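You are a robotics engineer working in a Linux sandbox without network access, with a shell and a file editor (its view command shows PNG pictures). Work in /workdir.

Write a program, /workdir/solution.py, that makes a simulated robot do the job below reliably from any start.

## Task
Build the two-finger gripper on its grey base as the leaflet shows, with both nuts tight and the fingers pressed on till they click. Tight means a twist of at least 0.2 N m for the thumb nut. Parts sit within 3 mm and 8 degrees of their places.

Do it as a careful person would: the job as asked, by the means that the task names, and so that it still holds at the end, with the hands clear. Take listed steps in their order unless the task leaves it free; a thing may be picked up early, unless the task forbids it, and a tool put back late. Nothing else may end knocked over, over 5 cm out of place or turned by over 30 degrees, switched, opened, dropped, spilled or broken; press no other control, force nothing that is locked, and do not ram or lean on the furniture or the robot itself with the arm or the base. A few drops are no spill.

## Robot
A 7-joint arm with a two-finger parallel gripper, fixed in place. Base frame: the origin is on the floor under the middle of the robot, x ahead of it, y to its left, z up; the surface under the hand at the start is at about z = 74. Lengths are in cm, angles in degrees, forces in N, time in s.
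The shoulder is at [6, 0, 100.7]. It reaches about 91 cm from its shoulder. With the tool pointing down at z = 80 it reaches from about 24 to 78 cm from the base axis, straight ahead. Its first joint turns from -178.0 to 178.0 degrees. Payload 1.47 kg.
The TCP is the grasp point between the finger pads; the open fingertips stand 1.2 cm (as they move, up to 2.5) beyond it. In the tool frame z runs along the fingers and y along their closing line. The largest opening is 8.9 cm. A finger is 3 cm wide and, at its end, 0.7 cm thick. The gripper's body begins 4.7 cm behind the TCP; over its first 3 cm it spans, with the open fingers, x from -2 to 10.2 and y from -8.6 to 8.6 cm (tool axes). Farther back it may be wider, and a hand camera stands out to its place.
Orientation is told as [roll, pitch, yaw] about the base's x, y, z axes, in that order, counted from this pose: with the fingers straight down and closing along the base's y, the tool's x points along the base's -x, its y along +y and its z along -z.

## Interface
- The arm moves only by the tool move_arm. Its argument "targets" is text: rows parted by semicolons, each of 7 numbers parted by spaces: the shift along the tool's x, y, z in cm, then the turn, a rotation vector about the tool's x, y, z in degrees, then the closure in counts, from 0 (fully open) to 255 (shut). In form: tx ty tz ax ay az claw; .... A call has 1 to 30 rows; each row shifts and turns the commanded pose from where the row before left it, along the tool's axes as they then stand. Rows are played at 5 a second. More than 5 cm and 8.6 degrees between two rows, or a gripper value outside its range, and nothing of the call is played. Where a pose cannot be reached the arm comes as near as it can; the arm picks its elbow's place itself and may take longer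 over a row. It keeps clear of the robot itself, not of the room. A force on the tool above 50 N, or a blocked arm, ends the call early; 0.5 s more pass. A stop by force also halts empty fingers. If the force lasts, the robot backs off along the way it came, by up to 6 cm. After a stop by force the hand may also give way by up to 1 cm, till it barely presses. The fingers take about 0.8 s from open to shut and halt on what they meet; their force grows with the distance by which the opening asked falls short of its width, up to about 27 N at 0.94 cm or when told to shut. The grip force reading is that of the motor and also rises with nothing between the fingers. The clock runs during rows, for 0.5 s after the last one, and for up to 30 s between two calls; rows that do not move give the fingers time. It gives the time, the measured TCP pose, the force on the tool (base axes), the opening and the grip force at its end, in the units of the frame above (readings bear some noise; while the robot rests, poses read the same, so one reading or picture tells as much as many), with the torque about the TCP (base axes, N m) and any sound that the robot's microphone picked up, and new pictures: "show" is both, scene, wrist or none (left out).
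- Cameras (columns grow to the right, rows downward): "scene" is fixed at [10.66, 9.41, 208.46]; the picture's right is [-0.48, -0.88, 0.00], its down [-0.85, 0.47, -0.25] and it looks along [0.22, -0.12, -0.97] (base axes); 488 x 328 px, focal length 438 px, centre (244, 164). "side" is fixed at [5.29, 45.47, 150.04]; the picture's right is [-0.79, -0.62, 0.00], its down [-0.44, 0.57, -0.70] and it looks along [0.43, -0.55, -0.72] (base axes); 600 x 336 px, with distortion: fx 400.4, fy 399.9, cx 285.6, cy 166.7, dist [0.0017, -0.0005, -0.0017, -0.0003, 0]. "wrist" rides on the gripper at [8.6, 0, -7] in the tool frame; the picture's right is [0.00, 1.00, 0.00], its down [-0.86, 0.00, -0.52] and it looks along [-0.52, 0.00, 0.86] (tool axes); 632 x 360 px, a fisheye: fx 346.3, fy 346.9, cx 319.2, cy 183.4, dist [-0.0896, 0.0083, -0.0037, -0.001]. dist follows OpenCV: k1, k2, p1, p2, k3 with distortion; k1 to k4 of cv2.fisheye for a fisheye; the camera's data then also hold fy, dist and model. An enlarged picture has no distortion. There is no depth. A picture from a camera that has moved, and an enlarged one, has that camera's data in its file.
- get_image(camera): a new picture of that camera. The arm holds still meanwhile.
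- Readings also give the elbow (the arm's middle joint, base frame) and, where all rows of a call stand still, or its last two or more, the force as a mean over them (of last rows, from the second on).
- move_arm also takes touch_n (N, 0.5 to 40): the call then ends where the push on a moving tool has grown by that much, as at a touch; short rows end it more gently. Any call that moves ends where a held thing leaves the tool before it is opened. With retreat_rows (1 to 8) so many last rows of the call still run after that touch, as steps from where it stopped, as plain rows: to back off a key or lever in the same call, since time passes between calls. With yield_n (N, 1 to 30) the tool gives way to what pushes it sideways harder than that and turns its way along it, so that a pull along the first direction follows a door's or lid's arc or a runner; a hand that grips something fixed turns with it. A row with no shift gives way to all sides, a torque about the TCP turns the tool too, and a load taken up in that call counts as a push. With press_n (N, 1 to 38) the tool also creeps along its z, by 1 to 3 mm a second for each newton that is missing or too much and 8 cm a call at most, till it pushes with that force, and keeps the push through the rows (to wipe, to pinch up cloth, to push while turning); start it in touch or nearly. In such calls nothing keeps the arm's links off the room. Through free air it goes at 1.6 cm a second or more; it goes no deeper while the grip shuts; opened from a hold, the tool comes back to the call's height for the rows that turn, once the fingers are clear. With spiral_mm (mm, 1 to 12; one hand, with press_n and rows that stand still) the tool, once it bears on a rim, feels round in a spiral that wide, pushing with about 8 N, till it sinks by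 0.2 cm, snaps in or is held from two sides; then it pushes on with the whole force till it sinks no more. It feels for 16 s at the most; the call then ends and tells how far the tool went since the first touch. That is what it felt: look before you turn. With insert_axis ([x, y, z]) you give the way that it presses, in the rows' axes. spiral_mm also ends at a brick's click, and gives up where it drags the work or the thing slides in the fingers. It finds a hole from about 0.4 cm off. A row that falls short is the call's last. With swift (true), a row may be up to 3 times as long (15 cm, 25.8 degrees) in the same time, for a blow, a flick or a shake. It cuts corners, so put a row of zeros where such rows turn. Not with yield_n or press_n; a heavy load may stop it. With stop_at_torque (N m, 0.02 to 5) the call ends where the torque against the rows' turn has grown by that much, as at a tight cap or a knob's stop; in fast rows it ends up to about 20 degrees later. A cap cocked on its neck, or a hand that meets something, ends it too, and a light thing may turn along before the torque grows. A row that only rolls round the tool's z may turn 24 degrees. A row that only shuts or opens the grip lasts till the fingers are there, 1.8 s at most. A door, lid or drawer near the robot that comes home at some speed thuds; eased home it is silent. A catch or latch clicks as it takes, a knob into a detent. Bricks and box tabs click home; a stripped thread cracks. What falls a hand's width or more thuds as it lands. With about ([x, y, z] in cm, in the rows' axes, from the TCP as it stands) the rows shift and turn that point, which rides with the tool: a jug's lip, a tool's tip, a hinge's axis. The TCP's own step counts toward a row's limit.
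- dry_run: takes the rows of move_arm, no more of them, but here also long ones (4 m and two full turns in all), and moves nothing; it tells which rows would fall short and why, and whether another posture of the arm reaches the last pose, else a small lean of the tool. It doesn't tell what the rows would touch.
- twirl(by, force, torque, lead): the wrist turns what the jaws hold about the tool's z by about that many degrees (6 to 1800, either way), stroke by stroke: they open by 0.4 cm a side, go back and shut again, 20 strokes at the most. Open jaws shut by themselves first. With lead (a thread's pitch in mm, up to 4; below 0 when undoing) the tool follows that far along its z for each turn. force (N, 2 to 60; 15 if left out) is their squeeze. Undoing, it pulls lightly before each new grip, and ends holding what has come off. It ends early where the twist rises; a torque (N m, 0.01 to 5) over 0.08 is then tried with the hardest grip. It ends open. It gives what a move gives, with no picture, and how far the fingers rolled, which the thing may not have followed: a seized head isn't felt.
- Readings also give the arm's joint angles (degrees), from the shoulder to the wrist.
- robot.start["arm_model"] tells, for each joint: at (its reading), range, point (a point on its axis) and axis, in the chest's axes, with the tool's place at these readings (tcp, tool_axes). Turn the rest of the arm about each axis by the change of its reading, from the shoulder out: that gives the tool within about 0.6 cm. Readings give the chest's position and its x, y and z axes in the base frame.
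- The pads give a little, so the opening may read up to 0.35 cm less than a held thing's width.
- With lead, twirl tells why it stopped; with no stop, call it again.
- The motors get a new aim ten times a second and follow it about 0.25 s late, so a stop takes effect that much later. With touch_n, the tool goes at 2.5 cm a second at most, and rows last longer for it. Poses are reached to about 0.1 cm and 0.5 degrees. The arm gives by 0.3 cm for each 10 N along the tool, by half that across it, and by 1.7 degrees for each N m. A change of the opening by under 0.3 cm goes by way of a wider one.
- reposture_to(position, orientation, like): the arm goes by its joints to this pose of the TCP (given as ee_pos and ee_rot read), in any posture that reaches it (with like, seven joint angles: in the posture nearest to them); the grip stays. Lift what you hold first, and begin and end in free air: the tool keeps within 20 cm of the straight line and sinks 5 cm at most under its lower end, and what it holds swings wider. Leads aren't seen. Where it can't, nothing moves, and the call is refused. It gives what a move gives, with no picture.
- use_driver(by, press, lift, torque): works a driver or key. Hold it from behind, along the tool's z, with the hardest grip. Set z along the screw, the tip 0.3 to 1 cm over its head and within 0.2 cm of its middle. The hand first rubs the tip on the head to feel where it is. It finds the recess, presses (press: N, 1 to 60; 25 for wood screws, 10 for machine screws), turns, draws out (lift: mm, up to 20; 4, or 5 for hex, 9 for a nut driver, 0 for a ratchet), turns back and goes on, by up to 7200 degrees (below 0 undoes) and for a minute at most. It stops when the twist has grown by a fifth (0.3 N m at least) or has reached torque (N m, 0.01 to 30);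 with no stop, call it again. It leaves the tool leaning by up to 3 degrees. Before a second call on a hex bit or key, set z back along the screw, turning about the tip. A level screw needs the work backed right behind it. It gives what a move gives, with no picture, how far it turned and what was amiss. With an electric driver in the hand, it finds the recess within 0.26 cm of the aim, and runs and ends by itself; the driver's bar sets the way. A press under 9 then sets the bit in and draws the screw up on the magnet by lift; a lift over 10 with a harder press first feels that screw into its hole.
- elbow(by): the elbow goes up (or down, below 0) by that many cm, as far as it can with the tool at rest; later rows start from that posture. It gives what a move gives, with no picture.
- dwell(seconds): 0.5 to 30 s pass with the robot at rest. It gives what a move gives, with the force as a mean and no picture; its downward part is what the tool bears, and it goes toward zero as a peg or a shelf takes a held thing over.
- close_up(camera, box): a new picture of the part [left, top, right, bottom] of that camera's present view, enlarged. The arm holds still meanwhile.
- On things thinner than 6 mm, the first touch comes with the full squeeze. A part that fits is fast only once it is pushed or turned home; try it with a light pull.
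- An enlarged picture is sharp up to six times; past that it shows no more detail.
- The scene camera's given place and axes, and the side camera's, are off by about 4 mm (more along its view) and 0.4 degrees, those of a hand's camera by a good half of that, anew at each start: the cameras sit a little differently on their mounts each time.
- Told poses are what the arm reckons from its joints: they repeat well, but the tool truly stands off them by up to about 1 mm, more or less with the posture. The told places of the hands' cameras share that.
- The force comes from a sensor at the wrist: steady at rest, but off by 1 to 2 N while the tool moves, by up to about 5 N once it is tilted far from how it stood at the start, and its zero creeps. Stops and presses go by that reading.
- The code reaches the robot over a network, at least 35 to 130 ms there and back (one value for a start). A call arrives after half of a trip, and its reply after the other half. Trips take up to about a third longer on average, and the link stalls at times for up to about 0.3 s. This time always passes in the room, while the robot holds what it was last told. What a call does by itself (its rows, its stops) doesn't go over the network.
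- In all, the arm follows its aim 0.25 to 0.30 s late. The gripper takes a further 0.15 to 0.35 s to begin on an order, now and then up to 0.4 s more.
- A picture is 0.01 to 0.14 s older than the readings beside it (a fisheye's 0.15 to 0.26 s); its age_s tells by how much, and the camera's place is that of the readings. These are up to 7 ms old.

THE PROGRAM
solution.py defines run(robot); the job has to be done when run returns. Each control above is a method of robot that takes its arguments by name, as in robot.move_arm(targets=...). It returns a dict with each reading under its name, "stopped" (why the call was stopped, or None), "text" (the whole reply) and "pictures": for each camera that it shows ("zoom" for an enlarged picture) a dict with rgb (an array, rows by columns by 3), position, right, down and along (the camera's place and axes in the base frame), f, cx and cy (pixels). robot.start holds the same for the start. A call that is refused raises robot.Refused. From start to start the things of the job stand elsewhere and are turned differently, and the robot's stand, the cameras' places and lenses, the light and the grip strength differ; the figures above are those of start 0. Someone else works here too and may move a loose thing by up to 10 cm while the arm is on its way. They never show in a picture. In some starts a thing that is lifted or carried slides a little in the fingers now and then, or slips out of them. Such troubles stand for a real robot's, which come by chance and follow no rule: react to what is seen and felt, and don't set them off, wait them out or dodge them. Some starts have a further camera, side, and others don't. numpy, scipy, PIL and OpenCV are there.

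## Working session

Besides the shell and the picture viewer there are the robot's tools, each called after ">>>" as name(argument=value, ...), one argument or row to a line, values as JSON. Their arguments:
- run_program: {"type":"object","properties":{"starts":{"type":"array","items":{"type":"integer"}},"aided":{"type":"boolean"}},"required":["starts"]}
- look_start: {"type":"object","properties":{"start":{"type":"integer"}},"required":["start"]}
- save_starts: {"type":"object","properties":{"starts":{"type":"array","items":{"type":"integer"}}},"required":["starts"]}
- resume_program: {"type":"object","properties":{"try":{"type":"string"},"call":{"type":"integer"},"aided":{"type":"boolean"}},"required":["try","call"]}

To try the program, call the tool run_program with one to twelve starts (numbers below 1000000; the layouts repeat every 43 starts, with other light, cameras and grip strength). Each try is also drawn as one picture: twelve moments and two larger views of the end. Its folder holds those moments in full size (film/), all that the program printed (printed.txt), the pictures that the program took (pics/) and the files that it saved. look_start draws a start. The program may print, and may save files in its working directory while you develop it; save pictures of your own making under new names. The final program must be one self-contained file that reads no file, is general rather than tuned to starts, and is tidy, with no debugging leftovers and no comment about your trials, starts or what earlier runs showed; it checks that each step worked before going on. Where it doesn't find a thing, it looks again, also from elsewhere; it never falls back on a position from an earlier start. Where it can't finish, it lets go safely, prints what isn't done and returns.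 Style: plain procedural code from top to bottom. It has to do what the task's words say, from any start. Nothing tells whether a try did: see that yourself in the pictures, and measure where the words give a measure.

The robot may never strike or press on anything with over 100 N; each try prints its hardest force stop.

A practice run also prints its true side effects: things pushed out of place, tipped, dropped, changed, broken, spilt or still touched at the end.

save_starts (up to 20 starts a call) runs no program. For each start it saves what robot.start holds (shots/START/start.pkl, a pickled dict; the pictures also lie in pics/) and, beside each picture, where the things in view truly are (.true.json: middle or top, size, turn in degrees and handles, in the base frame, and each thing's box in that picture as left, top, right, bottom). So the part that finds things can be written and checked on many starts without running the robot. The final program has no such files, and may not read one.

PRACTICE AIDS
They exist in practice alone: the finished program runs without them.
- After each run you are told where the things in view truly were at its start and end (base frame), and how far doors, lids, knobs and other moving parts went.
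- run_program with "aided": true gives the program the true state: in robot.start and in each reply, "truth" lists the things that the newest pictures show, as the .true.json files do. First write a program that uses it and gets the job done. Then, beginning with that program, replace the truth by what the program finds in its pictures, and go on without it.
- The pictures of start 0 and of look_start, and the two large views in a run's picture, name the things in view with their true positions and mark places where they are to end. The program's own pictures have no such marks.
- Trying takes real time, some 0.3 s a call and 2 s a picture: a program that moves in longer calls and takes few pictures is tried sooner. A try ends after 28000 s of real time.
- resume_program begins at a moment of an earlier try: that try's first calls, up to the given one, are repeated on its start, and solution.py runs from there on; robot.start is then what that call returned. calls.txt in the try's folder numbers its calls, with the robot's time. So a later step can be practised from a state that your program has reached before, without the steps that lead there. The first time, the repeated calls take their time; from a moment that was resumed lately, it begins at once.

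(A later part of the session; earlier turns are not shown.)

```bash
cd /workdir; cat src/50_planning.py src/60_handling.py
```

```text
# ---------------------------------------------------------------- planning

def assembly():
    """The base and the parts on it, as (kind, pose)."""
    return [("base", state["base"])] + [(kind, state["base"] @ T) for (kind, _), T in state["built"].items()]


def to_cells(points):
    return (apply(inv(state["base"]), points)[..., :2] + (60, 40)) / CELL


def height_map():
    """Heights over the table of everything but the part that is being fetched."""
    boxes = [apply(T, box_corners(box)) for kind, T in assembly() + state["loose"] for box in SHAPES[kind]["boxes"]]
    heights = np.zeros_like(state["ground"])
    for corners in sorted(boxes, key=lambda c: c[:, 2].max()):
        hull = cv2.convexHull(np.int32(np.round(to_cells(corners))))
        cv2.fillConvexPoly(heights, hull, float(corners[:, 2].max() - table_level()))
    return np.maximum(heights, state["ground"])


def danger_maps():
    """Pairs of a cost and the heights under which the hand incurs it, for ever wider margins."""
    heights, maps = height_map(), []
    for margin, cost in ((0.0, 200), (0.3, 100), (0.6, 20), (1.0, 6), (2.0, 2)):
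        disc = cv2.getStructuringElement(cv2.MORPH_ELLIPSE, (2 * round(margin / CELL) + 1,) * 2)
        wide = cv2.dilate(heights, disc)
        maps.append((cost, table_level() + wide + margin * (wide > 0)))
    return maps


def hand_points(width):
    lines = [np.linspace(c[0], c[-1], 4 if norm(c[-1] - c[0]) < 5 else 7).T for c in hand_boxes(width)]
    return np.vstack([np.stack(np.meshgrid(*line), 3).reshape(-1, 3) for line in lines])


def danger(maps, T, points):
    points = apply(T, points)
    cells = to_cells(points)
    hits = [(cost, np.count_nonzero(points[:, 2] < pixel_values(heights, cells))) for cost, heights in maps]
    return sum(cost * (1 + 0.02 * number) for cost, number in hits if number)


def risks(path):
    """The hand's danger at each of the tool poses; none is known before the ground is mapped."""
    if "ground" not in state:
        return [0] * len(path)
    maps, points = danger_maps(), hand_points(state["width"])
    return [danger(maps, T, points) for T in path]


def is_clear(path):
    """Whether the hand, going through these tool poses, neither sags nor comes nearer to things than at the ends."""
    heights, dangers = [lowest(T) for T in path], risks(path)
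    floor = min(heights[0], heights[-1], TABLE_HEIGHT + 16) - 0.6
    return min(heights) > floor and max(dangers) <= max(dangers[0], dangers[-1], 15)


def wariness(T):
    """A cost for tool poses that are like ones which have failed."""
    return sum(40 * np.exp(-(norm((T - failed)[:3, 3]) / 6) ** 2 - (norm(rotvec(inv(T) @ failed)) / 25) ** 2)
               for failed in state["failed"])


def strain(T):
    """A cost for tool poses near the limits of the arm; infinite beyond them."""
    twisted = abs(wrist_roll(T)) + 0.3 * (180 - tilt_of(T))
    if not 16 < stretch(T) < LONGEST_STRETCH or twisted > 168:
        return np.inf
    return (twisted / 70) ** 2 + max(0, twisted - 145) + max(0, abs(stretch(T) - 41) - 21)


def above(T, by):
    """The tool pose raised, and drawn towards the shoulder if the arm is too short for that."""
    T = raised(T, by)
    while stretch(T) > LONGEST_STRETCH:
        T = pose(np.r_[SHOULDER[:2] - T[:2, 3], 0] * 0.002) @ T
    return T


def backed_off(T, by):
    """The tool pose raised within the plane of its pads."""
    way = np.array([0, 0, 1.0]) - T[2, 1] * T[:3, 1]
    return above(pose(by * way / way[2]) @ T, 0)


def lowest(T):
    """The height of the lowest point of the fingers and of what they hold, at the tool pose T."""
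    points = hand_boxes(1.8).reshape(-1, 3)
    if state["held"]:
        kind, held = state["held"]
        points = np.r_[points, apply(held, SHAPES[kind]["starts"])]
    return apply(T, points)[:, 2].min()


def aloft(T):
    """The tool pose raised until the hand and its load clear all the parts."""
    top = max(apply(at, SHAPES[kind]["starts"])[:, 2].max() for kind, at in assembly() + state["loose"])
    return above(T, max(0.0, top + 2.0 - lowest(T)))


def seat_pose(kind, number):
    return flat(0, 0, 0, 180 * number) @ flat(*SEATS[kind][:3])


def best_seat(kind, held):
    """For a part held so: a cost, the free seat's number and the part's turn on it that suit the arm best."""
    options = []
    for number in range(COUNT[kind]):
        for yaw in range(0, 360, PERIOD[kind] or 180) if (kind, number) not in state["built"] else ():
            seat = seat_pose(kind, number) @ flat(0, 0, 0, yaw)
            T = seat @ inv(held)
            crosswise, outward = abs(T[1, 0]), T[0, 0] * np.sign(seat[0, 3])
            options.append((strain(state["base"] @ raised(T, 3)) + 8 * crosswise - outward, number, yaw))
    return min(options)


def in_hand(kind, T, tool, centre, across):
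    """The part's pose in the tool frame once the fingers have squared and centred it."""
    held = inv(tool) @ T
    if not PERIOD[kind]:
        closing = held[1, :3]
        held = held @ flat(0, 0, 0, np.degrees(np.arctan2(closing[1], closing[0])) - 90)
        across = (0, 1, 0)
    skew = np.degrees(np.cross(held[:3, :3] @ across, (0, 1, 0)))
    held = nudge(held, np.r_[0, 0, 0, skew], apply(held, centre))
    held[1, 3] -= apply(held, centre)[1]
    return held


def grasp_pose(point, rotation, width):
    """The tool pose at which the fingers reach down to the point's height on either side of it."""
    anchor = (-0.9 * np.clip(rotation[2, 0] / 0.25, -1, 1), 0, fingertips(width))
    T = pose(point - rotation @ anchor, rotation)
    ends = [apply(T, box)[:, 2].min() for box in hand_boxes(width)[:2]]
    return raised(T, max(point[2] - max(ends), table_level() + 0.1 - min(ends)))


def best_rest(kind, held):
    """The most upright way to set down a part that is held so: a cost, its pose in the hand, its rest, the pitch."""
    options = []
    for rest in table_rests(kind):
        for yaw in range(0, 360, PERIOD[kind] or 90):
            twin = held @ flat(0, 0, 0, yaw)
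            up = twin[:3, :3] @ rest[2, :3]
            pitch = np.degrees(np.arctan2(up[0], -up[2]))
            possible = np.clip(pitch, LEAST_PITCH, MOST_PITCH)
            options.append((tilt_of(rest) + 4 * abs(pitch - possible) + 200 * abs(up[1]), twin, rest, possible))
    return min(options, key=lambda option: option[0])


def upright_grasps(kind, T):
    for x, y, z, yaws, width, spare, most_roll, final in GRIPS[kind]:
        point, rolls = apply(T, (x, y, z)), [roll for roll in ROLLS if abs(roll) <= most_roll]
        for yaw, (pitch, roll) in [(yaw, lean) for yaw in yaws for lean in grid(PITCHES, rolls)]:
            tool = grasp_pose(point, T[:3, :3] @ facing(yaw, pitch, roll), width)
            grasp = dict(tool=tool, width=width, opening=min(OPEN, width + spare), centre=(x, y, z),
                         across=turn(z=yaw)[:, 1], final=final and not pitch and not roll)
            shallow = max(apply(tool, box)[:, 2].min() for box in hand_boxes(width)[:2]) - point[2]
            cost = 0.3 * pitch + abs(roll) + abs(x) * (kind in ("case", "cover")) + 60 * max(0, shallow - 0.4)
            if grasp["final"]:
                yield cost + best_seat(kind, in_hand(kind, T, tool, (x, y, z), grasp["across"]))[0], grasp
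            else:
                yield cost + 50 + 5 * (not final), grasp


def fallen_grasps(kind, T):
    for x, y, z, yaws, width in FALLEN_GRIPS[kind]:
        point = apply(T, (x, y, z)) - (0, 0, 0.9)
        for yaw, pitch in grid(yaws, (LEAST_PITCH, -22, 0, 14, 30)):
            across = turn(z=yaw)[:, 1]
            way = T[:3, :3] @ across
            if abs(way[2]) < (0.35 if kind == "finger" else 0.14):
                tool = grasp_pose(point, facing(np.degrees(np.arctan2(way[1], way[0])) - 90, pitch), width)
                grasp = dict(tool=tool, width=width, opening=min(OPEN, width + 1.3), centre=(x, y, z),
                             across=across, final=False)
                yield 0.7 * best_rest(kind, in_hand(kind, T, tool, (x, y, z), across))[0] + 0.05 * abs(pitch), grasp


def plan_grasp(kind, T):
    """The best way to take the part; "final" tells whether it can be built in from that grip."""
    grasps = upright_grasps(kind, T) if tilt_of(T) < 45 else fallen_grasps(kind, T)
    options = [(cost + strain(raised(grasp["tool"], 2)), grasp) for cost, grasp in grasps]
    maps, least, best = danger_maps(), np.inf, None
    for cost, grasp in sorted(options, key=lambda option: option[0]):
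        if cost < least:
            cost += danger(maps, grasp["tool"], hand_points(grasp["opening"])) + wariness(grasp["tool"])
        if cost < least:
            least, best = cost, grasp
    if not best:
        raise Trouble(f"the {kind} is out of reach")
    state["plan"] = best["tool"]
    return best


def free_spots(near, room_needed):
    """Bare places on the table with their costs: roomy, within easy reach and close to the point near."""
    room = cv2.distanceTransform(np.uint8((height_map() == 0) & state["table"]), cv2.DIST_L2, 5)[::8, ::8] * CELL
    cells = ground_cells()[::8, ::8]
    reach = norm((cells - SHOULDER)[..., :2], axis=2)
    cost = (norm((cells - near)[..., :2], axis=2) + 15 * np.maximum(0, room_needed - room)
            + 5 * np.maximum(0, abs(reach - 52) - 12)).ravel()
    return [(cost[i], cells.reshape(-1, 3)[i]) for i in np.argsort(cost)[:25]]


def plan_put_down():
    """The tool pose at which to set the held part down, and the pose in which it then rests."""
    kind = state["held"][0]
    _, held, rest, pitch = best_rest(*state["held"])
    roll = np.degrees(np.arcsin(held[1, :3] @ rest[2, :3]))
    sideways, middle = tilt_of(rest) > 1 or pitch > 45, middle_of(kind, held)
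    maps, points, options = danger_maps(), hand_points(state["width"] + 1), []
    for cost, spot in free_spots(apply(state["tool"], middle), 12 if sideways else SHAPES[kind]["radius"] + 4.5):
        for aside in (-100, -75, 75, 100) if sideways else (-90, -45, 0, 45, 90):
            rotation = facing(bearing(spot) + 180 + aside, pitch, roll)
            tool = pose(spot - rotation @ middle, rotation)
            tool = raised(tool, table_level() - lowest(tool))
            options.append((cost + strain(tool) + danger(maps, tool, points) + wariness(tool), tool))
    tool = state["plan"] = min(options, key=lambda option: option[0])[1]
    R = (tool @ held)[:3, :3] @ rest[:3, :3].T
    T = pose(rotation=turn(z=yaw_of(R))) @ rest
    return tool, pose(np.r_[(apply(tool, middle) - middle_of(kind, T))[:2], 0]) @ T
# ---------------------------------------------------------------- handling the parts

def rise():
    go(aloft(state["aim"]), step=2.0)


def fly(goal):
    """Up, and over all the parts to above the tool pose goal."""
    if lowest(state["aim"]) < lowest(aloft(state["aim"])) - 0.3:
        rise()
    check_hold()
    arrived = travel(aloft(goal))
    check_hold()
    if not arrived:
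        raise Trouble("the arm doesn't get there")


def check_hold():
    if state["held"] and state["width"] < 0.5 * state["grip width"]:
        kind = state["held"][0]
        state.update({"last place": middle_of(kind, held_pose()), "held": None})
        raise Trouble(f"the {kind} has slipped out of the fingers")


def held_pose():
    return state["tool"] @ state["held"][1]


def view_of(kind, T, margin=2.0):
    return shoot(middle_of(kind, T), max(margin + 4.5, SHAPES[kind]["radius"] + margin))


def look_closely(kind, T):
    """The part's exact pose, seen from where the hand is."""
    middle = middle_of(kind, T)
    view = shoot(middle, SHAPES[kind]["radius"] + 2.5)
    rest = min(likely_rests(kind, True), key=lambda rest: norm(rest[2, :3] - T[2, :3]) + abs(rest[2, 3] - T[2, 3]))
    if norm(rest[2, :3] - T[2, :3]) < 0.04 and abs(rest[2, 3] - T[2, 3]) < 0.6:
        score, T = (search(kind, [view], rest, middle, 1.5, 4) + [(0, T)])[0]
    else:
        T, score = fit(kind, T, [view], [0.15, 0.15, 0.1, 2, 2, 2], assembly())
    if score < 0.42:
        raise Trouble(f"the {kind} is no longer where it was")
    return T


def reach_for(kind, T, grasp):
    """Lowers the open fingers round the part and makes sure that it is still between them."""
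    tool, top = grasp["tool"], apply(T, SHAPES[kind]["starts"])[:, 2].max()
    if state["claw"] != claw_for(grasp["opening"]):
        set_opening(grasp["opening"])
    if not go(backed_off(tool, max(1.0, top + 1.0 - lowest(tool))), step=1.0, touch_n=6)["stopped"]:
        go(tool, step=0.3, touch_n=5)
    if norm((state["aim"] - tool)[:3, 3]) > 0.25:
        raise Trouble(f"the fingers meet something on the way to the {kind}")
    if fit(kind, T, [view_of(kind, T)], [0.15, 0.15, 0.1, 0.5, 0.5, 1.5], assembly())[1] < 0.3:
        raise Trouble(f"the {kind} is no longer where it was")
    if top < table_level() + 0.7 and go(raised(tool, -0.7), step=0.07, touch_n=2)["stopped"]:
        level = state["tool"][2, 3] + fingertips(grasp["width"]) - fingertips(state["width"]) + 0.02
        go(raised(tool, level - tool[2, 3]), step=0.1)


def take(kind, T):
    """Picks the part up. Tells whether it is held so that it can be built in."""
    grasp = plan_grasp(kind, T)
    for _ in range(2):
        planned = grasp["tool"]
        fly(planned)
        set_opening(grasp["opening"])
        T = look_closely(kind, T)
        grasp = plan_grasp(kind, T)
        if norm(rotvec(inv(planned) @ grasp["tool"])) < 25:
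            break
    else:
        fly(grasp["tool"])
    reach_for(kind, T, grasp)
    if kind == "cover":
        set_opening(grasp["width"] - 0.2)
    set_opening(0)
    if not -0.5 < state["width"] - grasp["width"] < 0.3 or state["width"] < 0.03:
        set_opening(grasp["opening"])
        raise Trouble(f"the fingers don't close properly on the {kind}")
    held = in_hand(kind, T, state["tool"], grasp["centre"], grasp["across"])
    state.update({"held": (kind, held), "grip width": state["width"], "plan": None})
    return grasp["final"]


def let_go():
    set_opening(state["width"] + (1.0 if state["width"] > 0.5 else 0.4))
    state["held"] = None


def put_down():
    """Sets the held part down on a free spot of the table, as upright as the grip allows."""
    kind = state["held"][0]
    tool, T = plan_put_down()
    fly(tool)
    if not go(raised(tool, 1.5), step=1.0, touch_n=5)["stopped"]:
        go(raised(tool, -0.4), step=0.15, touch_n=3)
    check_hold()
    if state["tool"][2, 3] > tool[2, 3] + 1:
        raise Trouble(f"the {kind} doesn't get down to the table")
    let_go()
    state["loose"].append((kind, T))
    state["plan"] = None
    rise()
```

```bash
cd /workdir; cat src/62_building.py src/65_fasten.py src/70_run.py
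```

```text
# ---------------------------------------------------------------- building in

def measure_base(view, load=()):
    """Updates the base's place from the view, going also by the plates on it."""
    kind = next(("base_to_" + plate for plate in ("cover", "case") if count_built(plate)), "base")
    others = [thing for thing in assembly() if thing[0] not in ("base", "case", "cover")] + list(load)
    T, share = fit(kind, state["base"], [view], [0.08, 0.08, 0, 0, 0, 0.15], others)
    if share > 0.4:
        state["base"] = T


def measure_built(view, key, load=()):
    """Updates a built part's place from the view. Tells whether the view shows it there."""
    kind, T = key[0], state["base"] @ state["built"][key]
    others = [thing for thing in assembly() if not np.allclose(thing[1], T) or thing[0] != kind] + list(load)
    T, share = fit(kind, T, [view], [0.1, 0.1, 0.04, 0, 0, 1.5 * bool(PERIOD[kind])], others)
    if share > 0.45:
        state["built"][key] = inv(state["base"]) @ T
    return share > 0.45


def exact_seat(kind, number, view, load):
    """The seat in the base's frame, following the part that carries it."""
    seat, carrier = seat_pose(kind, number), SEATS[kind][4]
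    if not carrier:
        return raised(seat, THREAD_LENGTH if kind == "nut" else 0)
    key = carrier, number % COUNT[carrier]
    measure_built(view, key, load)
    T, nominal = state["built"][key], seat_pose(*key)
    drift = flat(*T[:2, 3], nominal[2, 3], yaw_of(T)) @ inv(nominal)
    if kind == "slide":
        meshing = seat[:3, 1] * 1.2
        drift = pose((apply(drift, meshing) - meshing) * (1, 0.5, 0))
    return drift @ seat


def measure_held():
    """Updates the held part's pose in the fingers from a new view, which it returns."""
    check_hold()
    kind, tool = state["held"][0], state["tool"]
    view = view_of(kind, held_pose())
    spin, axes = bool(PERIOD[kind]), tool[:3, :3]
    T, share = fit(kind, held_pose(), [view], [0.35, 0.08, 0.35, 0.7, 5, 2 * spin], assembly(), axes)
    near, near_share = fit(kind, held_pose(), [view], [0.1, 0.06, 0.06, 0.3, 0.7, 1.5 * spin], assembly(), axes)
    if near_share > share - 0.04:
        T, share = near, near_share
    if share < 0.4:
        raise Trouble(f"the {kind} doesn't show properly in the fingers")
    state["held"] = kind, inv(tool) @ T
    return view


def line_up(number, yaw):
    """Brings the held part exactly over its seat. Returns the pose in which it is to sit."""
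    kind = state["held"][0]
    seat = state["base"] @ seat_pose(kind, number) @ flat(0, 0, 0, yaw)

    def over_seat(by):
        return raised(seat, table_level() + SEATS[kind][3] + by - seat[2, 3]) @ inv(state["held"][1])

    fly(over_seat(0.6))
    for _ in range(4):
        hover = over_seat(0.6)
        go(hover, step=1.0, touch_n=6)
        view = measure_held()
        load = [(kind, held_pose())]
        measure_base(view, load)
        seat = state["base"] @ exact_seat(kind, number, view, load) @ flat(0, 0, 0, yaw)
        change = inv(hover) @ over_seat(0.6)
        if norm(change[:3, 3]) < 0.25 and norm(rotvec(change)) < 2:
            break
    go(over_seat(0.3), step=0.3, touch_n=5)
    return seat


def gap_over(seat):
    return held_pose()[2, 3] - seat[2, 3]


def insert(seat):
    """Lowers the held part until it sits, feeling for the way in where it catches."""
    goal = seat @ inv(state["held"][1])
    for attempt in range(4):
        go(raised(goal, -0.35), step=0.2, touch_n=6)
        check_hold()
        if attempt:
            measure_held()
        if gap_over(seat) < 0.2 + 0.06 * attempt:
            return
        play([[0] * 6] * 2, press_n=9, spiral_mm=2.5)
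        state["aim"] = pose(state["tool"][:3, 3], goal[:3, :3])
        goal = raised(state["aim"], -gap_over(seat))
    raise Trouble(f"the {state['held'][0]} doesn't go in")


def press_home():
    """Presses the held finger on until it clicks or withstands a light pull."""
    for force in (10, 18, 28, None):
        if "snap" in state["heard"] or "click" in state["heard"]:
            return
        home = state["aim"]
        if go(raised(home, 0.5), step=0.1, touch_n=2.5)["stopped"]:
            return
        if force:
            go(raised(home, -0.08 * force), step=0.1, touch_n=force)
    raise Trouble("the finger doesn't click")


def start_thread():
    """Gives the held nut its first turn on the stud and leaves it there."""
    note(state["robot"].twirl(by=450, lead=1.25))
    state.update(aim=state["tool"], claw=claw_for(3.9), held=None)


def seat_error(kind, number, T):
    """The shift and turn that would bring a part from the pose T, in the base's frame, exactly to its seat."""
    seat = seat_pose(kind, number)
    yaw = wrap(yaw_of(seat) - yaw_of(T), PERIOD[kind]) if PERIOD[kind] else 0
    return np.r_[middle_of(kind, seat) - middle_of(kind, T), 0, 0, yaw]


def sits_well(kind, number, T):
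    error = seat_error(kind, number, T)
    return norm(error[:3]) < 0.3 and abs(error[5]) < 7 and tilt_of(T) < 4


def take_up_play(kind, number):
    """Eases a seated part that is still in the fingers to the middle of its slide's play."""
    view = view_of(kind, held_pose())
    measure_base(view)
    if measure_built(view, (kind, number)):
        T, base = state["built"][kind, number], state["base"]
        error = seat_error(kind, number, T) * (1, 1, 0, 0, 0, 1)
        if norm(error[:2]) > 0.07 or abs(error[5]) > 1.5:
            eased = nudge(T, error, middle_of(kind, T))
            go(base @ eased @ inv(base @ T) @ state["aim"], step=0.05, touch_n=3)
            state["built"][kind, number] = eased


def inspect_seat(kind, number):
    """The pose in the base's frame of a part that is on or over the seat, seen from several sides; None if none is."""
    seat = state["base"] @ seat_pose(kind, number)
    views = look_round(middle_of(kind, seat), 26, SHAPES[kind]["radius"] + 5)
    spread = [0.15, 0.15, 0.2, 1.5, 1.5, 3 * bool(PERIOD[kind])]
    heights = np.arange(0, min(2.5, SEATS[kind][3] - SEATS[kind][2]) + 0.3, 0.5)
    T, share = max((fit(kind, raised(seat, by), views, spread, assembly()) for by in heights), key=lambda f: f[1])
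    return inv(state["base"]) @ T if share > 0.48 else None


def confirm(kind, number):
    """Makes sure that the part which the fingers have just left sits in its place."""
    rise()
    view = view_of(kind, state["base"] @ state["built"][kind, number])
    measure_base(view)
    if measure_built(view, (kind, number)) and sits_well(kind, number, state["built"][kind, number]):
        return
    del state["built"][kind, number]
    T = inspect_seat(kind, number)
    if T is None:
        raise Trouble(f"the {kind} doesn't show on its seat")
    if kind not in ("nut", "finger") and not sits_well(kind, number, T):
        state["loose"].append((kind, state["base"] @ T))
        raise Trouble(f"the {kind} doesn't sit right")
    state["built"][kind, number] = T


def build_in():
    """Puts the held part in its place."""
    kind = state["held"][0]
    _, number, yaw = best_seat(*state["held"])
    seat = line_up(number, yaw)
    state.update({"heard": "", "last place": seat[:3, 3]})
    insert(seat)
    if kind == "finger":
        press_home()
    T = inv(state["base"]) @ held_pose() @ flat(0, 0, 0, -yaw)
    state["built"][kind, number] = flat(*T[:2, 3], seat[2, 3] - table_level() - 0.16 * (kind == "nut"), yaw_of(T))
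    if kind == "nut":
        start_thread()
        rise()
        return
    if kind in ("finger", "sleeve"):
        take_up_play(kind, number)
    let_go()
    confirm(kind, number)


def roll(by, **options):
    """Turns the hand about its own axis. Tells whether it was stopped."""
    count = int(abs(by) // 24) + 1
    stopped = play([[0, 0, 0, 0, 0, by / count]] * count, **options)["stopped"]
    aim = state["aim"]
    state["aim"] = aim @ flat(0, 0, 0, yaw_of(inv(aim) @ state["tool"]) if stopped else by)
    return bool(stopped)


def stroke(twist):
    """Takes a new grip on the nut and turns it clockwise, up to that twist. Tells whether that was reached."""
    set_opening(3.4)
    roll(-135 - state["joints"][6])
    zero = state["twist"]
    set_opening(0)
    return roll(270, stop_at_torque=max(0.02, twist - (state["twist"] - zero)))


def tighten(number):
    """Runs the nut down and tightens it; the fingers slip round its knurl well before the thread could strip."""
    seat = state["base"] @ seat_pose("nut", number)
    tool = grasp_pose(apply(seat, (0, 0, 1.0)), facing(bearing(seat[:3, 3]) + 180), 2.55)
    fly(tool)
    set_opening(3.9)
    view = view_of("nut", seat)
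    measure_base(view)
    measure_built(view, ("nut", number))
    tool[:2, 3] = (state["base"] @ state["built"]["nut", number])[:2, 3]
    if go(tool, step=0.5, touch_n=5)["stopped"]:
        raise Trouble("the fingers don't get round the nut")
    snug = any(stroke(0.1) for _ in range(11))
    for _ in range(6 if snug else 0):
        stroke(0.4)
    tight = snug and any(stroke(TIGHT + 0.02) for _ in range(12))
    set_opening(3.4)
    roll(-state["joints"][6])
    state["built"]["nut", number][2, 3] = SEATS["nut"][2]
    confirm("nut", number)
    T = state["built"]["nut", number]
    if not snug and T[2, 3] > SEATS["nut"][2] + 0.85 * THREAD_LENGTH:
        state["loose"].append(("nut", state["base"] @ state["built"].pop(("nut", number))))
        raise Trouble("the nut's thread hasn't caught")
    if not tight or not sits_well("nut", number, T):
        raise Trouble("the nut isn't tight")
    state["tight"].add(number)


# ---------------------------------------------------------------- the job

def search_seats(kind):
    """Looks whether a lost part has fallen onto its own seat."""
    for number in range(COUNT[kind]):
        T = inspect_seat(kind, number) if count_lost(kind) and (kind, number) not in state["built"] else None
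        if T is not None and sits_well(kind, number, T) and kind not in ("nut", "finger"):
            state["built"][kind, number] = T
        elif T is not None:
            state["loose"].append((kind, state["base"] @ T))


def find_again(kind):
    """Looks for a lost part: round where it was last, on its seat, then all over the work area from two sides."""
    set_opening(OPEN)
    near = np.r_[state["last place"][:2], table_level()]
    identify(look_round(near, 32, 40), [kind], near, 16, 0.52, fallen=True)
    if norm(near - state["base"][:3, 3]) < 10:
        search_seats(kind)
    views = []
    for aside, least_score in ((0, 0.52), (-40, 0.4)):
        if count_lost(kind):
            views += overview(aside)
            identify(views, [kind], state["base"][:3, 3], 55, least_score, fallen=True)
    if count_lost(kind):
        raise Trouble(f"a {kind} is nowhere to be seen")


def loose_nuts():
    return [number for kind, number in state["built"] if kind == "nut" and number not in state["tight"]]


def next_move(kind):
    """Does the next thing that brings a part of this kind nearer to being built in."""
    if state["held"]:
        put_down()
    elif loose_nuts():
        tighten(loose_nuts()[0])
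    else:
        things = [thing for thing in state["loose"] if thing[0] == kind]
        thing = min(things, key=lambda thing: norm(thing[1][:2, 3] - state["last place"][:2]))
        state["loose"] = [other for other in state["loose"] if other is not thing]
        state["last place"] = middle_of(*thing)
        if take(*thing):
            build_in()
        else:
            put_down()


def install(kind):
    """Builds in the parts of this kind, starting afresh from what is seen whenever a step fails."""
    for _ in range(8 + 4 * COUNT[kind]):
        if count_lost(kind) > bool(state["held"]):
            find_again(kind)
        if count_built(kind) == COUNT[kind] and not loose_nuts():
            return
        try:
            next_move(kind)
        except Trouble as trouble:
            print(f"Trying again: {trouble}.")
            state["failed"] += [state["plan"]] * (state["plan"] is not None)
            state["plan"] = None
            rise()
    raise Trouble(f"a {kind} can't be built in")


def final_check():
    """Looks at the finished gripper from several sides for the parts that show on top."""
    views = look_round(apply(state["base"], (0, 0, 9)), 27, 10)
    for view in views:
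        measure_base(view)
    for kind, number in [key for key in state["built"] if key[0] in ("cover", "nut", "finger", "sleeve")]:
        T = state["base"] @ state["built"][kind, number]
        others = [thing for thing in assembly() if not np.allclose(thing[1], T)]
        T, share = fit(kind, T, views, [0.1, 0.1, 0.1, 0.5, 0.5, 1.5 * bool(PERIOD[kind])], others)
        if share < 0.35 or not sits_well(kind, number, inv(state["base"]) @ T):
            raise Trouble(f"a {kind} doesn't show in its place")


def withdraw():
    """Sets down what is still in the fingers and takes the hand clear."""
    try:
        if state["held"]:
            put_down()
    except Trouble:
        if state["held"]:
            go(raised(state["aim"], table_level() - lowest(state["aim"])), step=0.5, touch_n=3)
            let_go()
    go(above(state["aim"], 10))


def run(robot):
    note(robot.start)
    lens = robot.start["pictures"]["wrist"]
    state.update(robot=robot, claw=0, aim=state["tool"], lens=lens, mount=inv(state["tool"]) @ told_camera(lens),
                 arm=robot.start["arm_model"], correction=np.eye(4), rests={}, loose=[], built={}, tight=set(),
                 chest=pose(robot.start["chest position"], np.transpose(robot.start["chest axes"])),
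                 held=None, plan=None, failed=[])
    try:
        state["base"] = find_base()
        calibrate()
        survey()
        for kind in SEATS:
            install(kind)
        final_check()
        print("The gripper is built.")
    except (Trouble, robot.Refused) as trouble:
        missing = [kind for kind in SEATS if count_built(kind) < COUNT[kind]] + ["tightening"] * len(loose_nuts()[:1])
        print(f"Stopped: {trouble}. Not done: {', '.join(missing) or 'the last check'}.")
    withdraw()
```

```bash
cd /workdir; cat dev/hooks.py dev/x7.py dev/lib.py dev/cases.py dev/t7.py dev/lg.sh dev/t4.py; ls runs | tail -40; nproc; free -g
```

```text
# ---- dev hooks
import pickle,time,re
_n=[0]; _log=open('log.txt','a',buffering=1); _calls=[0]; _t=[0]
def L(*a): print(f'[{_calls[0]} t{_t[0]:.0f}]',*a,file=_log)
def P6(T): return ' '.join(f'{v:.2f}' for v in T[:3,3])+' | '+' '.join(f'{v:.1f}' for v in rotvec(T))
def dump(name='state'): pickle.dump({k:v for k,v in state.items() if k not in('robot','lens')},open(name+'.pkl','wb'))
class Spy:
    def __init__(s,r): s.r=r; s.start=r.start; s.Refused=r.Refused
    def __getattr__(s,name):
        def f(**k):
            _calls[0]+=1
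            try: r=getattr(s.r,name)(**k)
            except s.r.Refused as e: L('REFUSED',name,e); raise
            _t[0]=r.get('t',_t[0]); _truth[0]=r.get('truth') or _truth[0]
            if name not in('close_up','get_image'):
                extra=[l.split('; the commanded')[0].replace('the force on the tool changed by as much as was asked','touch') for l in r['text'].split('\n') if l and not re.match(r'(t|ee_pos|ee_rot|wrist_force|ft_torque|width|grip_force|joint angles|elbow|chest position|chest axes|mean force|truth|joints allow.*):',l)]
                o={a:b for a,b in k.items() if a not in('targets','position','orientation','like')}
                loc=' '.join(f'{v:.2f}' for v in apply(inv(state['base']),r['ee_pos'])) if 'base' in state else r['ee_pos']
                q=r['joint angles']
                L('  .',name[:4],k['targets'].count(';')+1 if 'targets' in k else '',o or '',loc,'F',r.get('mean force',r['wrist_force']),'M',r['ft_torque'],'w',r['width'],'g',r['grip_force'],f'q3 {q[2]:.0f} q7 {q[6]:.0f}',' / '.join(extra)[:400])
            return r
        return f
_mv=make_view
def make_view(picture,tool,width):
    v=_mv(picture,tool,width); _n[0]+=1; v['n']=_n[0]
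    pickle.dump(dict(picture,rgb=cv2.imencode('.png',picture['rgb'])[1],tool=tool,width=width,correction=state['correction'],tag=state.get('tag'),st={k:state.get(k) for k in('base','built','loose','held')}),open(f'v{_n[0]:03d}.pkl','wb'))
    return v
_fit=fit; _quiet=[0]; _fits=open('fits.pkl','ab',buffering=0)
def fit(kind,T,views,spread,others=(),axes=np.eye(3)):
    r=_fit(kind,T,views,spread,others,axes)
    if not _quiet[0]:
        d=(middle_of(kind,r[0])-middle_of(kind,T))@axes; a=rotvec(r[0]@inv(T))@axes
        L('   fit',kind,'v',views[0]['n'],f'{r[1]:.2f}',d.round(2),a.round(1))
        pickle.dump((views[0]['n'],kind,T,r[0],r[1],spread,others,axes),_fits)
    return r
_search=search
def search(kind,views,rest,centre,extent,count):
    _quiet[0]+=1; r=_search(kind,views,rest,centre,extent,count); _quiet[0]-=1
    if len(views)>1 and r and extent: L('   search',kind,f'tilt {tilt_of(rest):.0f}',len(views),'views',[round(float(s),2) for s,T in r[:4]],apply(inv(state['base']),middle_of(kind,r[0][1])).round(1))
    if len(views)==1 and r:
        L('   search',kind,'v',views[0]['n'],[round(float(s),2) for s,T in r[:4]],(middle_of(kind,r[0][1])-centre).round(2))
        pickle.dump((views[0]['n'],kind,r[0][1],r[0][1],r[0][0],None,(),None),_fits)
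    return r
_travel=travel
def travel(goal,detours=2):
    if detours<2: L('   detour',detours)
    return _travel(goal,detours)
_kind=['']; _truth=[[]]
_N={'gear motor':'motor','gear case':'case','brass pinion':'pinion','slotted cover':'cover','spacer tube':'spacer','guide roller':'roller','toothed slide':'slide','finger sleeve':'sleeve','thumb nut':'nut','gripper finger':'finger'}
def tr(kind):
    for t in _truth[0]:
        if _N.get(t['name'])==kind: L('TRUTH',kind,apply(inv(state['base']),t['centre']).round(2),'yaw',round(wrap(t['yaw']-yaw_of(state['base'])),1),'tilt',t['tilt'],t['foot_top_z'])
def traced(name):
    g=globals()[name]
    def f(*a,**k):
        state['tag']=name
        L(name,*[x for x in a if isinstance(x,(str,int,float))]); r=g(*a,**k)
        if name=='plan_grasp': L('   ->',P6(inv(state['base'])@r['tool']@pose(rotation=DOWN)),r['width'],np.round(r['centre'],1),r['final'],f"lean {180-tilt_of(r['tool']):.0f} stretch {stretch(r['tool']):.1f} danger {danger(danger_maps(),r['tool'],hand_points(r['opening'])):.0f}")
        if name=='plan_put_down': L('   ->',P6(inv(state['base'])@r[0]@pose(rotation=DOWN)),f"lean {180-tilt_of(r[0]):.0f} part tilt {tilt_of(r[1]):.0f} danger {danger(danger_maps(),r[0],hand_points(state['width']+1)):.0f}")
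        if name=='inspect_seat': L('   ->',None if r is None else P6(r))
        if name=='final_check':
            for k in 'cover nut finger sleeve'.split(): tr(k)
        if name in('survey','build_in','tighten'): dump(f'state{_calls[0]}')
        if name in('build_in','tighten','find_again'): tr(_kind[0])
        if name=='take': _kind[0]=a[0]
        return r
    globals()[name]=f
for _k in 'find_base calibrate survey take plan_grasp put_down line_up insert build_in tighten find_again press_home plan_put_down inspect_seat take_up_play confirm final_check reach_for'.split(): traced(_k)
_Trouble=Trouble
class Trouble(_Trouble):
    def __init__(s,m):
        L('TROUBLE',m); super().__init__(m); dump(f'trouble{_calls[0]}')
        if 'base' in state: tr(_kind[0])

def resume(robot,f):
    robot=Spy(robot); state.update(pickle.load(open(f,'rb'))); state['robot']=robot; state.setdefault('rests',{}); state.setdefault('tight',set()); state.setdefault('failed',[]); state.setdefault('plan',None)
    state['lens']=robot.get_image(camera='wrist')['pictures']['wrist']
    return robot

_run=run
def run(robot):
    import resource
    _run(Spy(robot)); L('END rss',resource.getrusage(0).ru_maxrss//1000,'cpu',round(time.process_time()))
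# drop parts over the assembly on purpose
import os
_rg=[None]; _dropped={}
_line_up=line_up
def line_up(number,yaw):
    kind=state['held'][0]
    if _rg[0] is None: _rg[0]=np.random.default_rng(int(abs(state['base'][0,3])*1000)+SEED)
    rg=_rg[0]; key=(kind,count_built(kind))
    if key in _dropped or rg.random()>PDROP.get(kind,.3):
        _dropped[key]=1; return _line_up(number,yaw)
    _dropped[key]=1
    seat=state['base']@seat_pose(kind,number)@flat(0,0,0,yaw)
    hover=raised(seat,table_level()+SEATS[kind][3]+.6-seat[2,3])@inv(state['held'][1])
    if rg.random()<.35: fly(hover); go(hover,step=1.0,touch_n=6); how='hover'
    else: fly(pose(np.r_[rg.normal(0,1.5,2),0])@hover); how='aloft'
    L('DROP',kind,how,apply(inv(state['base']),middle_of(kind,held_pose())).round(1))
    set_opening(state['width']+.8); play([[0]*6]*5)
    state.update({"last place": middle_of(kind, held_pose()), "held": None})
    raise Trouble(f'dropped {kind}')
SEED=0; PDROP=dict(spacer=.1,motor=.2,case=.25,roller=.25,pinion=.35,slide=.35,cover=.5,nut=.4,finger=.5,sleeve=.5)
import pickle,time,sys,glob,json,os
for _f in sorted(glob.glob('/workdir/src/*.py')): exec(compile(open(_f).read(),_f,'exec'))
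SHAPES=globals().get('SHAPES') or make_shapes()
state.update(correction=np.eye(4))
def load(n,run='005_start0'): return pickle.load(open(f'/workdir/runs/{run}/{n}.pkl','rb'))
def mont(ims,W=1600):
    rows=[];cur=[]
    for im in ims:
        if cur and sum(i.shape[1] for i in cur)+im.shape[1]>W: rows.append(cur);cur=[]
        cur.append(im)
    rows.append(cur); out=[]
    for r in rows:
        H=max(i.shape[0] for i in r); o=np.zeros((H,W,3),np.uint8); x=0
        for i in r: o[:i.shape[0],x:x+i.shape[1]]=i; x+=i.shape[1]
        out.append(o)
    return np.vstack(out)
def draw(im,view,kind,T,others=(),col=(255,0,255),k=1):
    for u in edge_points(view,SHAPES[kind],T,others)[0]:
        cv2.circle(im,tuple(np.round(((u+.5)*k-.5)*16).astype(int)),10,col,-1,cv2.LINE_AA,4)
    return im
def bgr(p,k=1,gain=1): return cv2.convertScaleAbs(cv2.resize(p['rgb'][...,::-1],None,fx=k,fy=k,interpolation=cv2.INTER_CUBIC),alpha=gain)
PAL=np.array([(60,130,60),(200,200,200),(0,190,230),(0,0,220),(220,60,0),(0,0,0)],np.uint8)
def loadv(run,n):
    d=glob.glob(f'/workdir/runs/{run}*')[0] if not os.path.isdir(str(run)) else run
    p=pickle.load(open(f'{d}/v{n:03d}.pkl','rb')); p['rgb']=cv2.imdecode(p['rgb'],1); state['correction']=p['correction']
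    v=make_view(p,p['tool'],p['width']); v['rgb']=p['rgb']; v['tool']=p['tool']; v['width']=p['width']; v['tag']=p['tag']; return v
NAMES={'gear motor':'motor','gear case':'case','brass pinion':'pinion','slotted cover':'cover','spacer tube':'spacer','guide roller':'roller','toothed slide':'slide','finger sleeve':'sleeve','thumb nut':'nut','gripper finger':'finger'}
def rundir(r): return glob.glob(f'/workdir/runs/{r}')[0]
def tagged(run,tag):
    out=[]
    for f in sorted(glob.glob(f'{rundir(run)}/v*.pkl')):
        if pickle.load(open(f,'rb'))['tag']==tag: out.append(loadv(rundir(run),int(f[-7:-4])))
    return out
def setup(run,name):
    s=int(run.split('start')[1])%43; S0=pickle.load(open(f'/workdir/shots/{s}/start.pkl','rb'))
    state.update(failed=[],plan=None,rests={},arm=S0['arm_model'],chest=pose(S0['chest position'],np.transpose(S0['chest axes']))); state.update(pickle.load(open(f'{rundir(run)}/{name}.pkl','rb')))
# cases of parts in odd poses: (run, kind, views of first look_round after the last drop)
import re
def case_views(run,which=-1):
    d=rundir(run); tags=[(int(f[-7:-4]),pickle.load(open(f,'rb'))['tag']) for f in sorted(glob.glob(d+'/v*.pkl'))]
    firsts=[n for (n,t),(m,u) in zip(tags[1:],tags) if t=='find_again' and u!='find_again']
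    return d,firsts
CASES=[('027_start0','slide',-1),('027_start16','slide',-1),('027_start18','slide',-1),('027_start14','pinion',-1),('027_start19','cover',-1),('027_start14','case',0),('027_start16','case',0)]
def get_case(i):
    run,kind,w=CASES[i]; d,fs=case_views(run); n=fs[w]
    if run=='027_start14' and kind=='case': n=fs[1]
    st=pickle.load(open(f'{d}/v{n:03d}.pkl','rb'))['st']
    f=min(glob.glob(d+'/state*.pkl'),key=lambda f:int(f.split('state')[-1][:-4])); setup(run,f.split('/')[-1][:-4]); state.update(st)
    return kind,[loadv(d,m) for m in range(n,n+3)],n
exec(open('/workdir/dev/lib.py').read()); exec(open('/workdir/dev/cases.py').read())
CASES[2]=('027_start18','slide',None)
ims=[]
for i in range(len(CASES)):
    if CASES[i][2] is None:
        d=rundir('027_start18'); n=103; k='slide'; setup('027_start18','state51'); state.update(pickle.load(open(f'{d}/v{n}.pkl','rb'))['st']); vs=[loadv(d,m) for m in range(n,n+3)]
    else:
        k,vs,n=get_case(i)
        if k!='case' and not os.environ.get('WIDE'): vs=[loadv(rundir(CASES[i][0]),m) for m in range(n+3,n+6)]
    B=state['base']; t=time.time()
    places=apply(B,random.uniform((-14,-12,.3),(14,12,11),(300000,3)))
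    s,T=hunt(k,vs,places,assembly()+state['loose'])
    print(k,round(s,2),apply(inv(B),middle_of(k,T)).round(2),'tilt',tilt_of(T).round(),round(time.time()-t,1),'s')
    v=vs[1]; c=project(v,middle_of(k,T)).astype(int); im=draw(bgr(v),v,k,T,assembly()); c=np.clip(c,190,632-190); ims.append(im[c[1]-190:c[1]+190,c[0]-190:c[0]+190])
cv2.imwrite('/tmp/a.png',mont(ims,1520))
#!/bin/bash
# lg.sh run : compact log
grep -v 'plan_grasp\|move 1 ' /workdir/runs/$1/log.txt | sed 's/ q3.*q7 [-0-9]*//; s/ M \[[^]]*\]//; s/{.touch_n.: \([0-9.]*\)}/T\1/; s/  */ /g' | cut -c1-${W:-150}
exec(open('/workdir/dev/lib.py').read())
for d in sorted(glob.glob('/workdir/runs/020_start*')):
    f=min(glob.glob(d+'/state*.pkl'),key=lambda f:int(f.split('state')[-1][:-4]))
    st=pickle.load(open(f,'rb')); state.update(st,built={},held=None,rests={})
    out=[]; t0=time.time()
    for th in st['loose']:
        state['loose']=[o for o in st['loose'] if o is not th]
        try:
            g=plan_grasp(*th); tool=g['tool']; dg=danger(danger_maps(),tool,hand_points(g['opening']))
            if not g['final'] or dg>30:
                o=f"{th[0]}{'' if g['final'] else '!'} w{g['width']} p{np.degrees(np.arcsin(tool[2,0])):.0f} r{np.degrees(np.arcsin(tool[2,1])):.0f} q{wrist_roll(tool):.0f} s{stretch(tool):.1f} d{dg:.0f}"
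                state.update(tool=tool,width=g['width'],held=(th[0],in_hand(*th,tool,g['centre'],g['across'])))
                t,T=plan_put_down(); state['held']=None
                out.append(o+f" -> {apply(inv(state['base']),T[:3,3]).round(0)} lean {180-tilt_of(t):.0f} {tilt_of(t@in_hand(*th,tool,g['centre'],g['across'])):.1f}")
        except Trouble as e: out.append(str(e))
    print(d[-6:],round(time.time()-t0,1),' | '.join(out))
010_start3
010_start9
011_start3
012_start3
013_start3
014_start3
015_start3
016_start3
017_start3
018_start9
019_start9
020_start0
020_start1
020_start2
020_start4
020_start5
020_start6
020_start7
020_start8
021_start2
022_start4
023_start4
024_start4
025_start10
025_start11
025_start13
025_start15
025_start16
025_start17
025_start2
025_start9
026_start13
027_start0
027_start12
027_start14
027_start16
027_start18
027_start19
027_start3
027_start6
2
               total        used        free      shared  buff/cache   available
Mem:               3           0           3           0           0           3
Swap:              0           0           0
```

```bash
cd /workdir; cp -r src src_027; grep -h 'search .* 3 views' runs/02[057]_*/log.txt | awk '{print $4,$5,$6,$9,$10}' | tr -d '[,]' | sort | awk '{k=$1" "$3; a[k]=a[k]" "$4} END{for(k in a) print k":"a[k]}' | sort | cut -c1-200; cat dev/show.py; grep -n 'boxes' src/*.py dev/hooks.py
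```

```text
case 0: 0.46 0.54 0.56 0.58 0.79
cover 0: 0.13 0.14 0.84 0.86 0.87 0.88 0.88 0.89 0.9 0.92 0.93 0.93 0.94 0.94
motor 0: 0.27 0.28 0.28 0.28 0.28 0.28 0.28 0.28 0.29 0.29 0.29 0.72
motor 90: 0.37 0.67 0.67 0.67 0.67 0.67 0.67 0.67 0.67 0.68 0.68 0.68
nut 0: 0.85
nut 180: 0.44
nut 90: 0.37
pinion 0: 0.25
pinion 180: 0.21
pinion 90: 0.29
roller 0: 0.33 0.37 0.39 0.63 0.72 0.74 0.75 0.75 0.75 0.75 0.75 0.75 0.75 0.75 0.75 0.76 0.76 0.76 0.78
roller 90: 0.5 0.51 0.6 0.62 0.76 0.76 0.81 0.82 0.82 0.82 0.82 0.82 0.82 0.82 0.82 0.83 0.83 0.83 0.83
sleeve 0: 0.37 0.58 0.76
sleeve 180: 0.24 0.63 0.79
sleeve 90: 0.29 0.37 0.4 0.59 0.65 0.73
slide 0: 0.23 0.24 0.3 0.34 0.5 0.69
slide 90: 0.19 0.19 0.27 0.28 0.32 0.35 0.37 0.42 0.44 0.45 0.63 0.65
spacer 0: 0.24 0.25 0.25 0.29 0.33 0.34
spacer 90: 0.44 0.77 0.78 0.8 0.86 0.86
# show.py run v1 v2 ... : overlays of the last fit of each kind in these views
exec(open('/workdir/dev/lib.py').read())
d=rundir(sys.argv[1]); fits=[]
with open(d+'/fits.pkl','rb') as f:
    while True:
        try: fits.append(pickle.load(f))
        except EOFError: break
ims=[]; S=int(os.environ.get('S',632))
for n in map(int,sys.argv[2:]):
    v=loadv(d,n); im=bgr(v,gain=min(2.2,115/np.median(v['rgb'][...,1]))); last={f[1]:f for f in fits if f[0]==n}
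    if not os.environ.get('RAW'):
      for (k,f),col in zip(last.items(),[(255,0,255),(0,255,255),(255,255,0),(0,0,255)]*3): draw(im,v,k,f[3],f[6],col)
    cv2.putText(im,f"{n} "+' '.join(f'{k} {f[4]:.2f}' for k,f in last.items()),(5,20),0,.6,(255,255,255),1)
    ims.append(cv2.resize(im,(S,S),interpolation=cv2.INTER_AREA))
cv2.imwrite('/tmp/a.png',mont(ims,S*min(len(ims),1900//S)))
src/10_geometry.py:97:    normals, corners, starts, ends, owner, boxes, edges = [], [], [], [], [], [], {}
src/10_geometry.py:111:        boxes.append((np.min(starts[first:], 0), np.max(starts[first:], 0)))
src/10_geometry.py:122:                ends=np.array(ends), owner=np.array(owner), boxes=boxes, low=low, high=high,
src/15_models.py:51:    boxes = np.array(SHAPES[kind]["boxes"])
src/15_models.py:52:    centre = np.average(boxes.mean(1), 0, np.prod(boxes[:, 1] - boxes[:, 0], 1))
src/20_arm.py:40:def hand_boxes(width):
src/20_arm.py:41:    """The hand's boxes in the tool frame, each as its eight corners."""
src/20_arm.py:43:    boxes = [(np.array(box) + tip) * (1, side, 1) for box in FINGER for side in (-1, 1)] + BODY
src/20_arm.py:44:    return np.array([box_corners(box) for box in boxes])
src/30_vision.py:43:    for corners in hand_boxes(width)[:-len(BODY)]:
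src/50_planning.py:14:    boxes = [apply(T, box_corners(box)) for kind, T in assembly() + state["loose"] for box in SHAPES[kind]["boxes"]]
src/50_planning.py:16:    for corners in sorted(boxes, key=lambda c: c[:, 2].max()):
src/50_planning.py:33:    lines = [np.linspace(c[0], c[-1], 4 if norm(c[-1] - c[0]) < 5 else 7).T for c in hand_boxes(width)]
src/50_planning.py:89:    points = hand_boxes(1.8).reshape(-1, 3)
src/50_planning.py:135:    ends = [apply(T, box)[:, 2].min() for box in hand_boxes(width)[:2]]
src/50_planning.py:159:            shallow = max(apply(tool, box)[:, 2].min() for box in hand_boxes(width)[:2]) - point[2]
```

View /workdir/start0/pics/000_side.png

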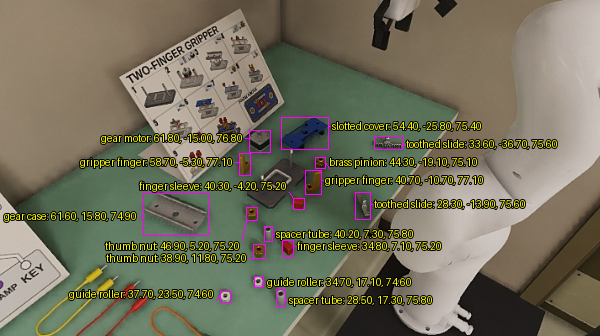

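```bash
cd /workdir; grep -n 'search sleeve tilt.* 3 views\|TRUTH sleeve' runs/02[057]_*/log.txt | grep -B1 -A3 'search' | cut -c1-170 | head -50
```

```text
runs/025_start15/log.txt:884:[548 t1078] TRUTH sleeve [-16.1   -9.3    1.23] yaw 28.7 tilt 0 [74.0, 76.4]
runs/025_start15/log.txt:894:[559 t1090]    search sleeve tilt 0 3 views [0.37, 0.32, 0.25, 0.2] [  3.2 -15.6   0.7]
runs/025_start15/log.txt:895:[559 t1090]    search sleeve tilt 90 3 views [0.65, 0.64, 0.64, 0.63] [  3.2 -15.2   0.8]
runs/025_start15/log.txt:896:[559 t1090]    search sleeve tilt 90 3 views [0.37, 0.36, 0.34, 0.33] [  2.9 -15.1   0.7]
runs/025_start15/log.txt:897:[559 t1090]    search sleeve tilt 180 3 views [0.24, 0.24, 0.15, 0.15] [  3.4 -14.4   1.1]
runs/025_start15/log.txt:898:[559 t1090] TRUTH sleeve [  3.18 -15.13   0.73] yaw 90.7 tilt 90 [74.0, 75.5]
runs/025_start15/log.txt:899:[559 t1090] TRUTH sleeve [-16.1   -9.3    1.23] yaw 28.7 tilt 0 [74.0, 76.4]
runs/025_start15/log.txt:989:[610 t1200] TRUTH sleeve [ 1.86  0.03 12.42] yaw -0.3 tilt 0 [85.2, 87.6]
--
runs/025_start15/log.txt:1012:[620 t1221] TRUTH sleeve [-16.88  -0.09   1.22] yaw 14.7 tilt 180 [74.0, 76.4]
runs/025_start15/log.txt:1022:[631 t1234]    search sleeve tilt 0 3 views [0.58, 0.58, 0.58, 0.35] [-16.8  -0.2   1.2]
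runs/025_start15/log.txt:1023:[631 t1234]    search sleeve tilt 90 3 views [0.29, 0.28, 0.28, 0.27] [-16.5  -0.2   0.9]
runs/025_start15/log.txt:1024:[631 t1234]    search sleeve tilt 90 3 views [0.59, 0.59, 0.59, 0.58] [-16.8  -0.2   1.2]
runs/025_start15/log.txt:1025:[631 t1234]    search sleeve tilt 180 3 views [0.79, 0.78, 0.78, 0.78] [-16.8  -0.2   1.1]
runs/025_start15/log.txt:1026:[631 t1234] TRUTH sleeve [ 1.86  0.03 12.42] yaw -0.3 tilt 0 [85.2, 87.6]
runs/025_start15/log.txt:1027:[631 t1234] TRUTH sleeve [-16.88  -0.09   1.22] yaw 14.7 tilt 180 [74.0, 76.4]
runs/025_start15/log.txt:1117:[685 t1348] TRUTH sleeve [ 1.9   0.03 12.45] yaw 0.7 tilt 0 [85.2, 87.6]
--
runs/025_start17/log.txt:793:[513 t1027] TRUTH sleeve [ 10.02 -12.07   1.26] yaw -9.0 tilt 0 [74.0, 76.4]
runs/025_start17/log.txt:803:[524 t1040]    search sleeve tilt 0 3 views [0.76, 0.75, 0.68, 0.68] [ 10.  -12.1   1.2]
runs/025_start17/log.txt:804:[524 t1040]    search sleeve tilt 90 3 views [0.4, 0.39, 0.32, 0.28] [  9.9 -12.1   1.1]
runs/025_start17/log.txt:805:[524 t1040]    search sleeve tilt 90 3 views [0.73, 0.68, 0.59, 0.59] [ 10.  -12.1   1.1]
runs/025_start17/log.txt:806:[524 t1040]    search sleeve tilt 180 3 views [0.63, 0.63, 0.63, 0.58] [  9.9 -12.    1. ]
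runs/025_start17/log.txt:807:[524 t1040] TRUTH sleeve [  0.69 -17.88   1.26] yaw -5.0 tilt 0 [74.0, 76.4]
runs/025_start17/log.txt:808:[524 t1040] TRUTH sleeve [ 10.02 -12.07   1.26] yaw -9.0 tilt 0 [74.0, 76.4]
runs/025_start17/log.txt:847:[545 t1077] TRUTH sleeve [-1.78  0.02 12.45] yaw 0.1 tilt 0 [85.2, 87.6]
```

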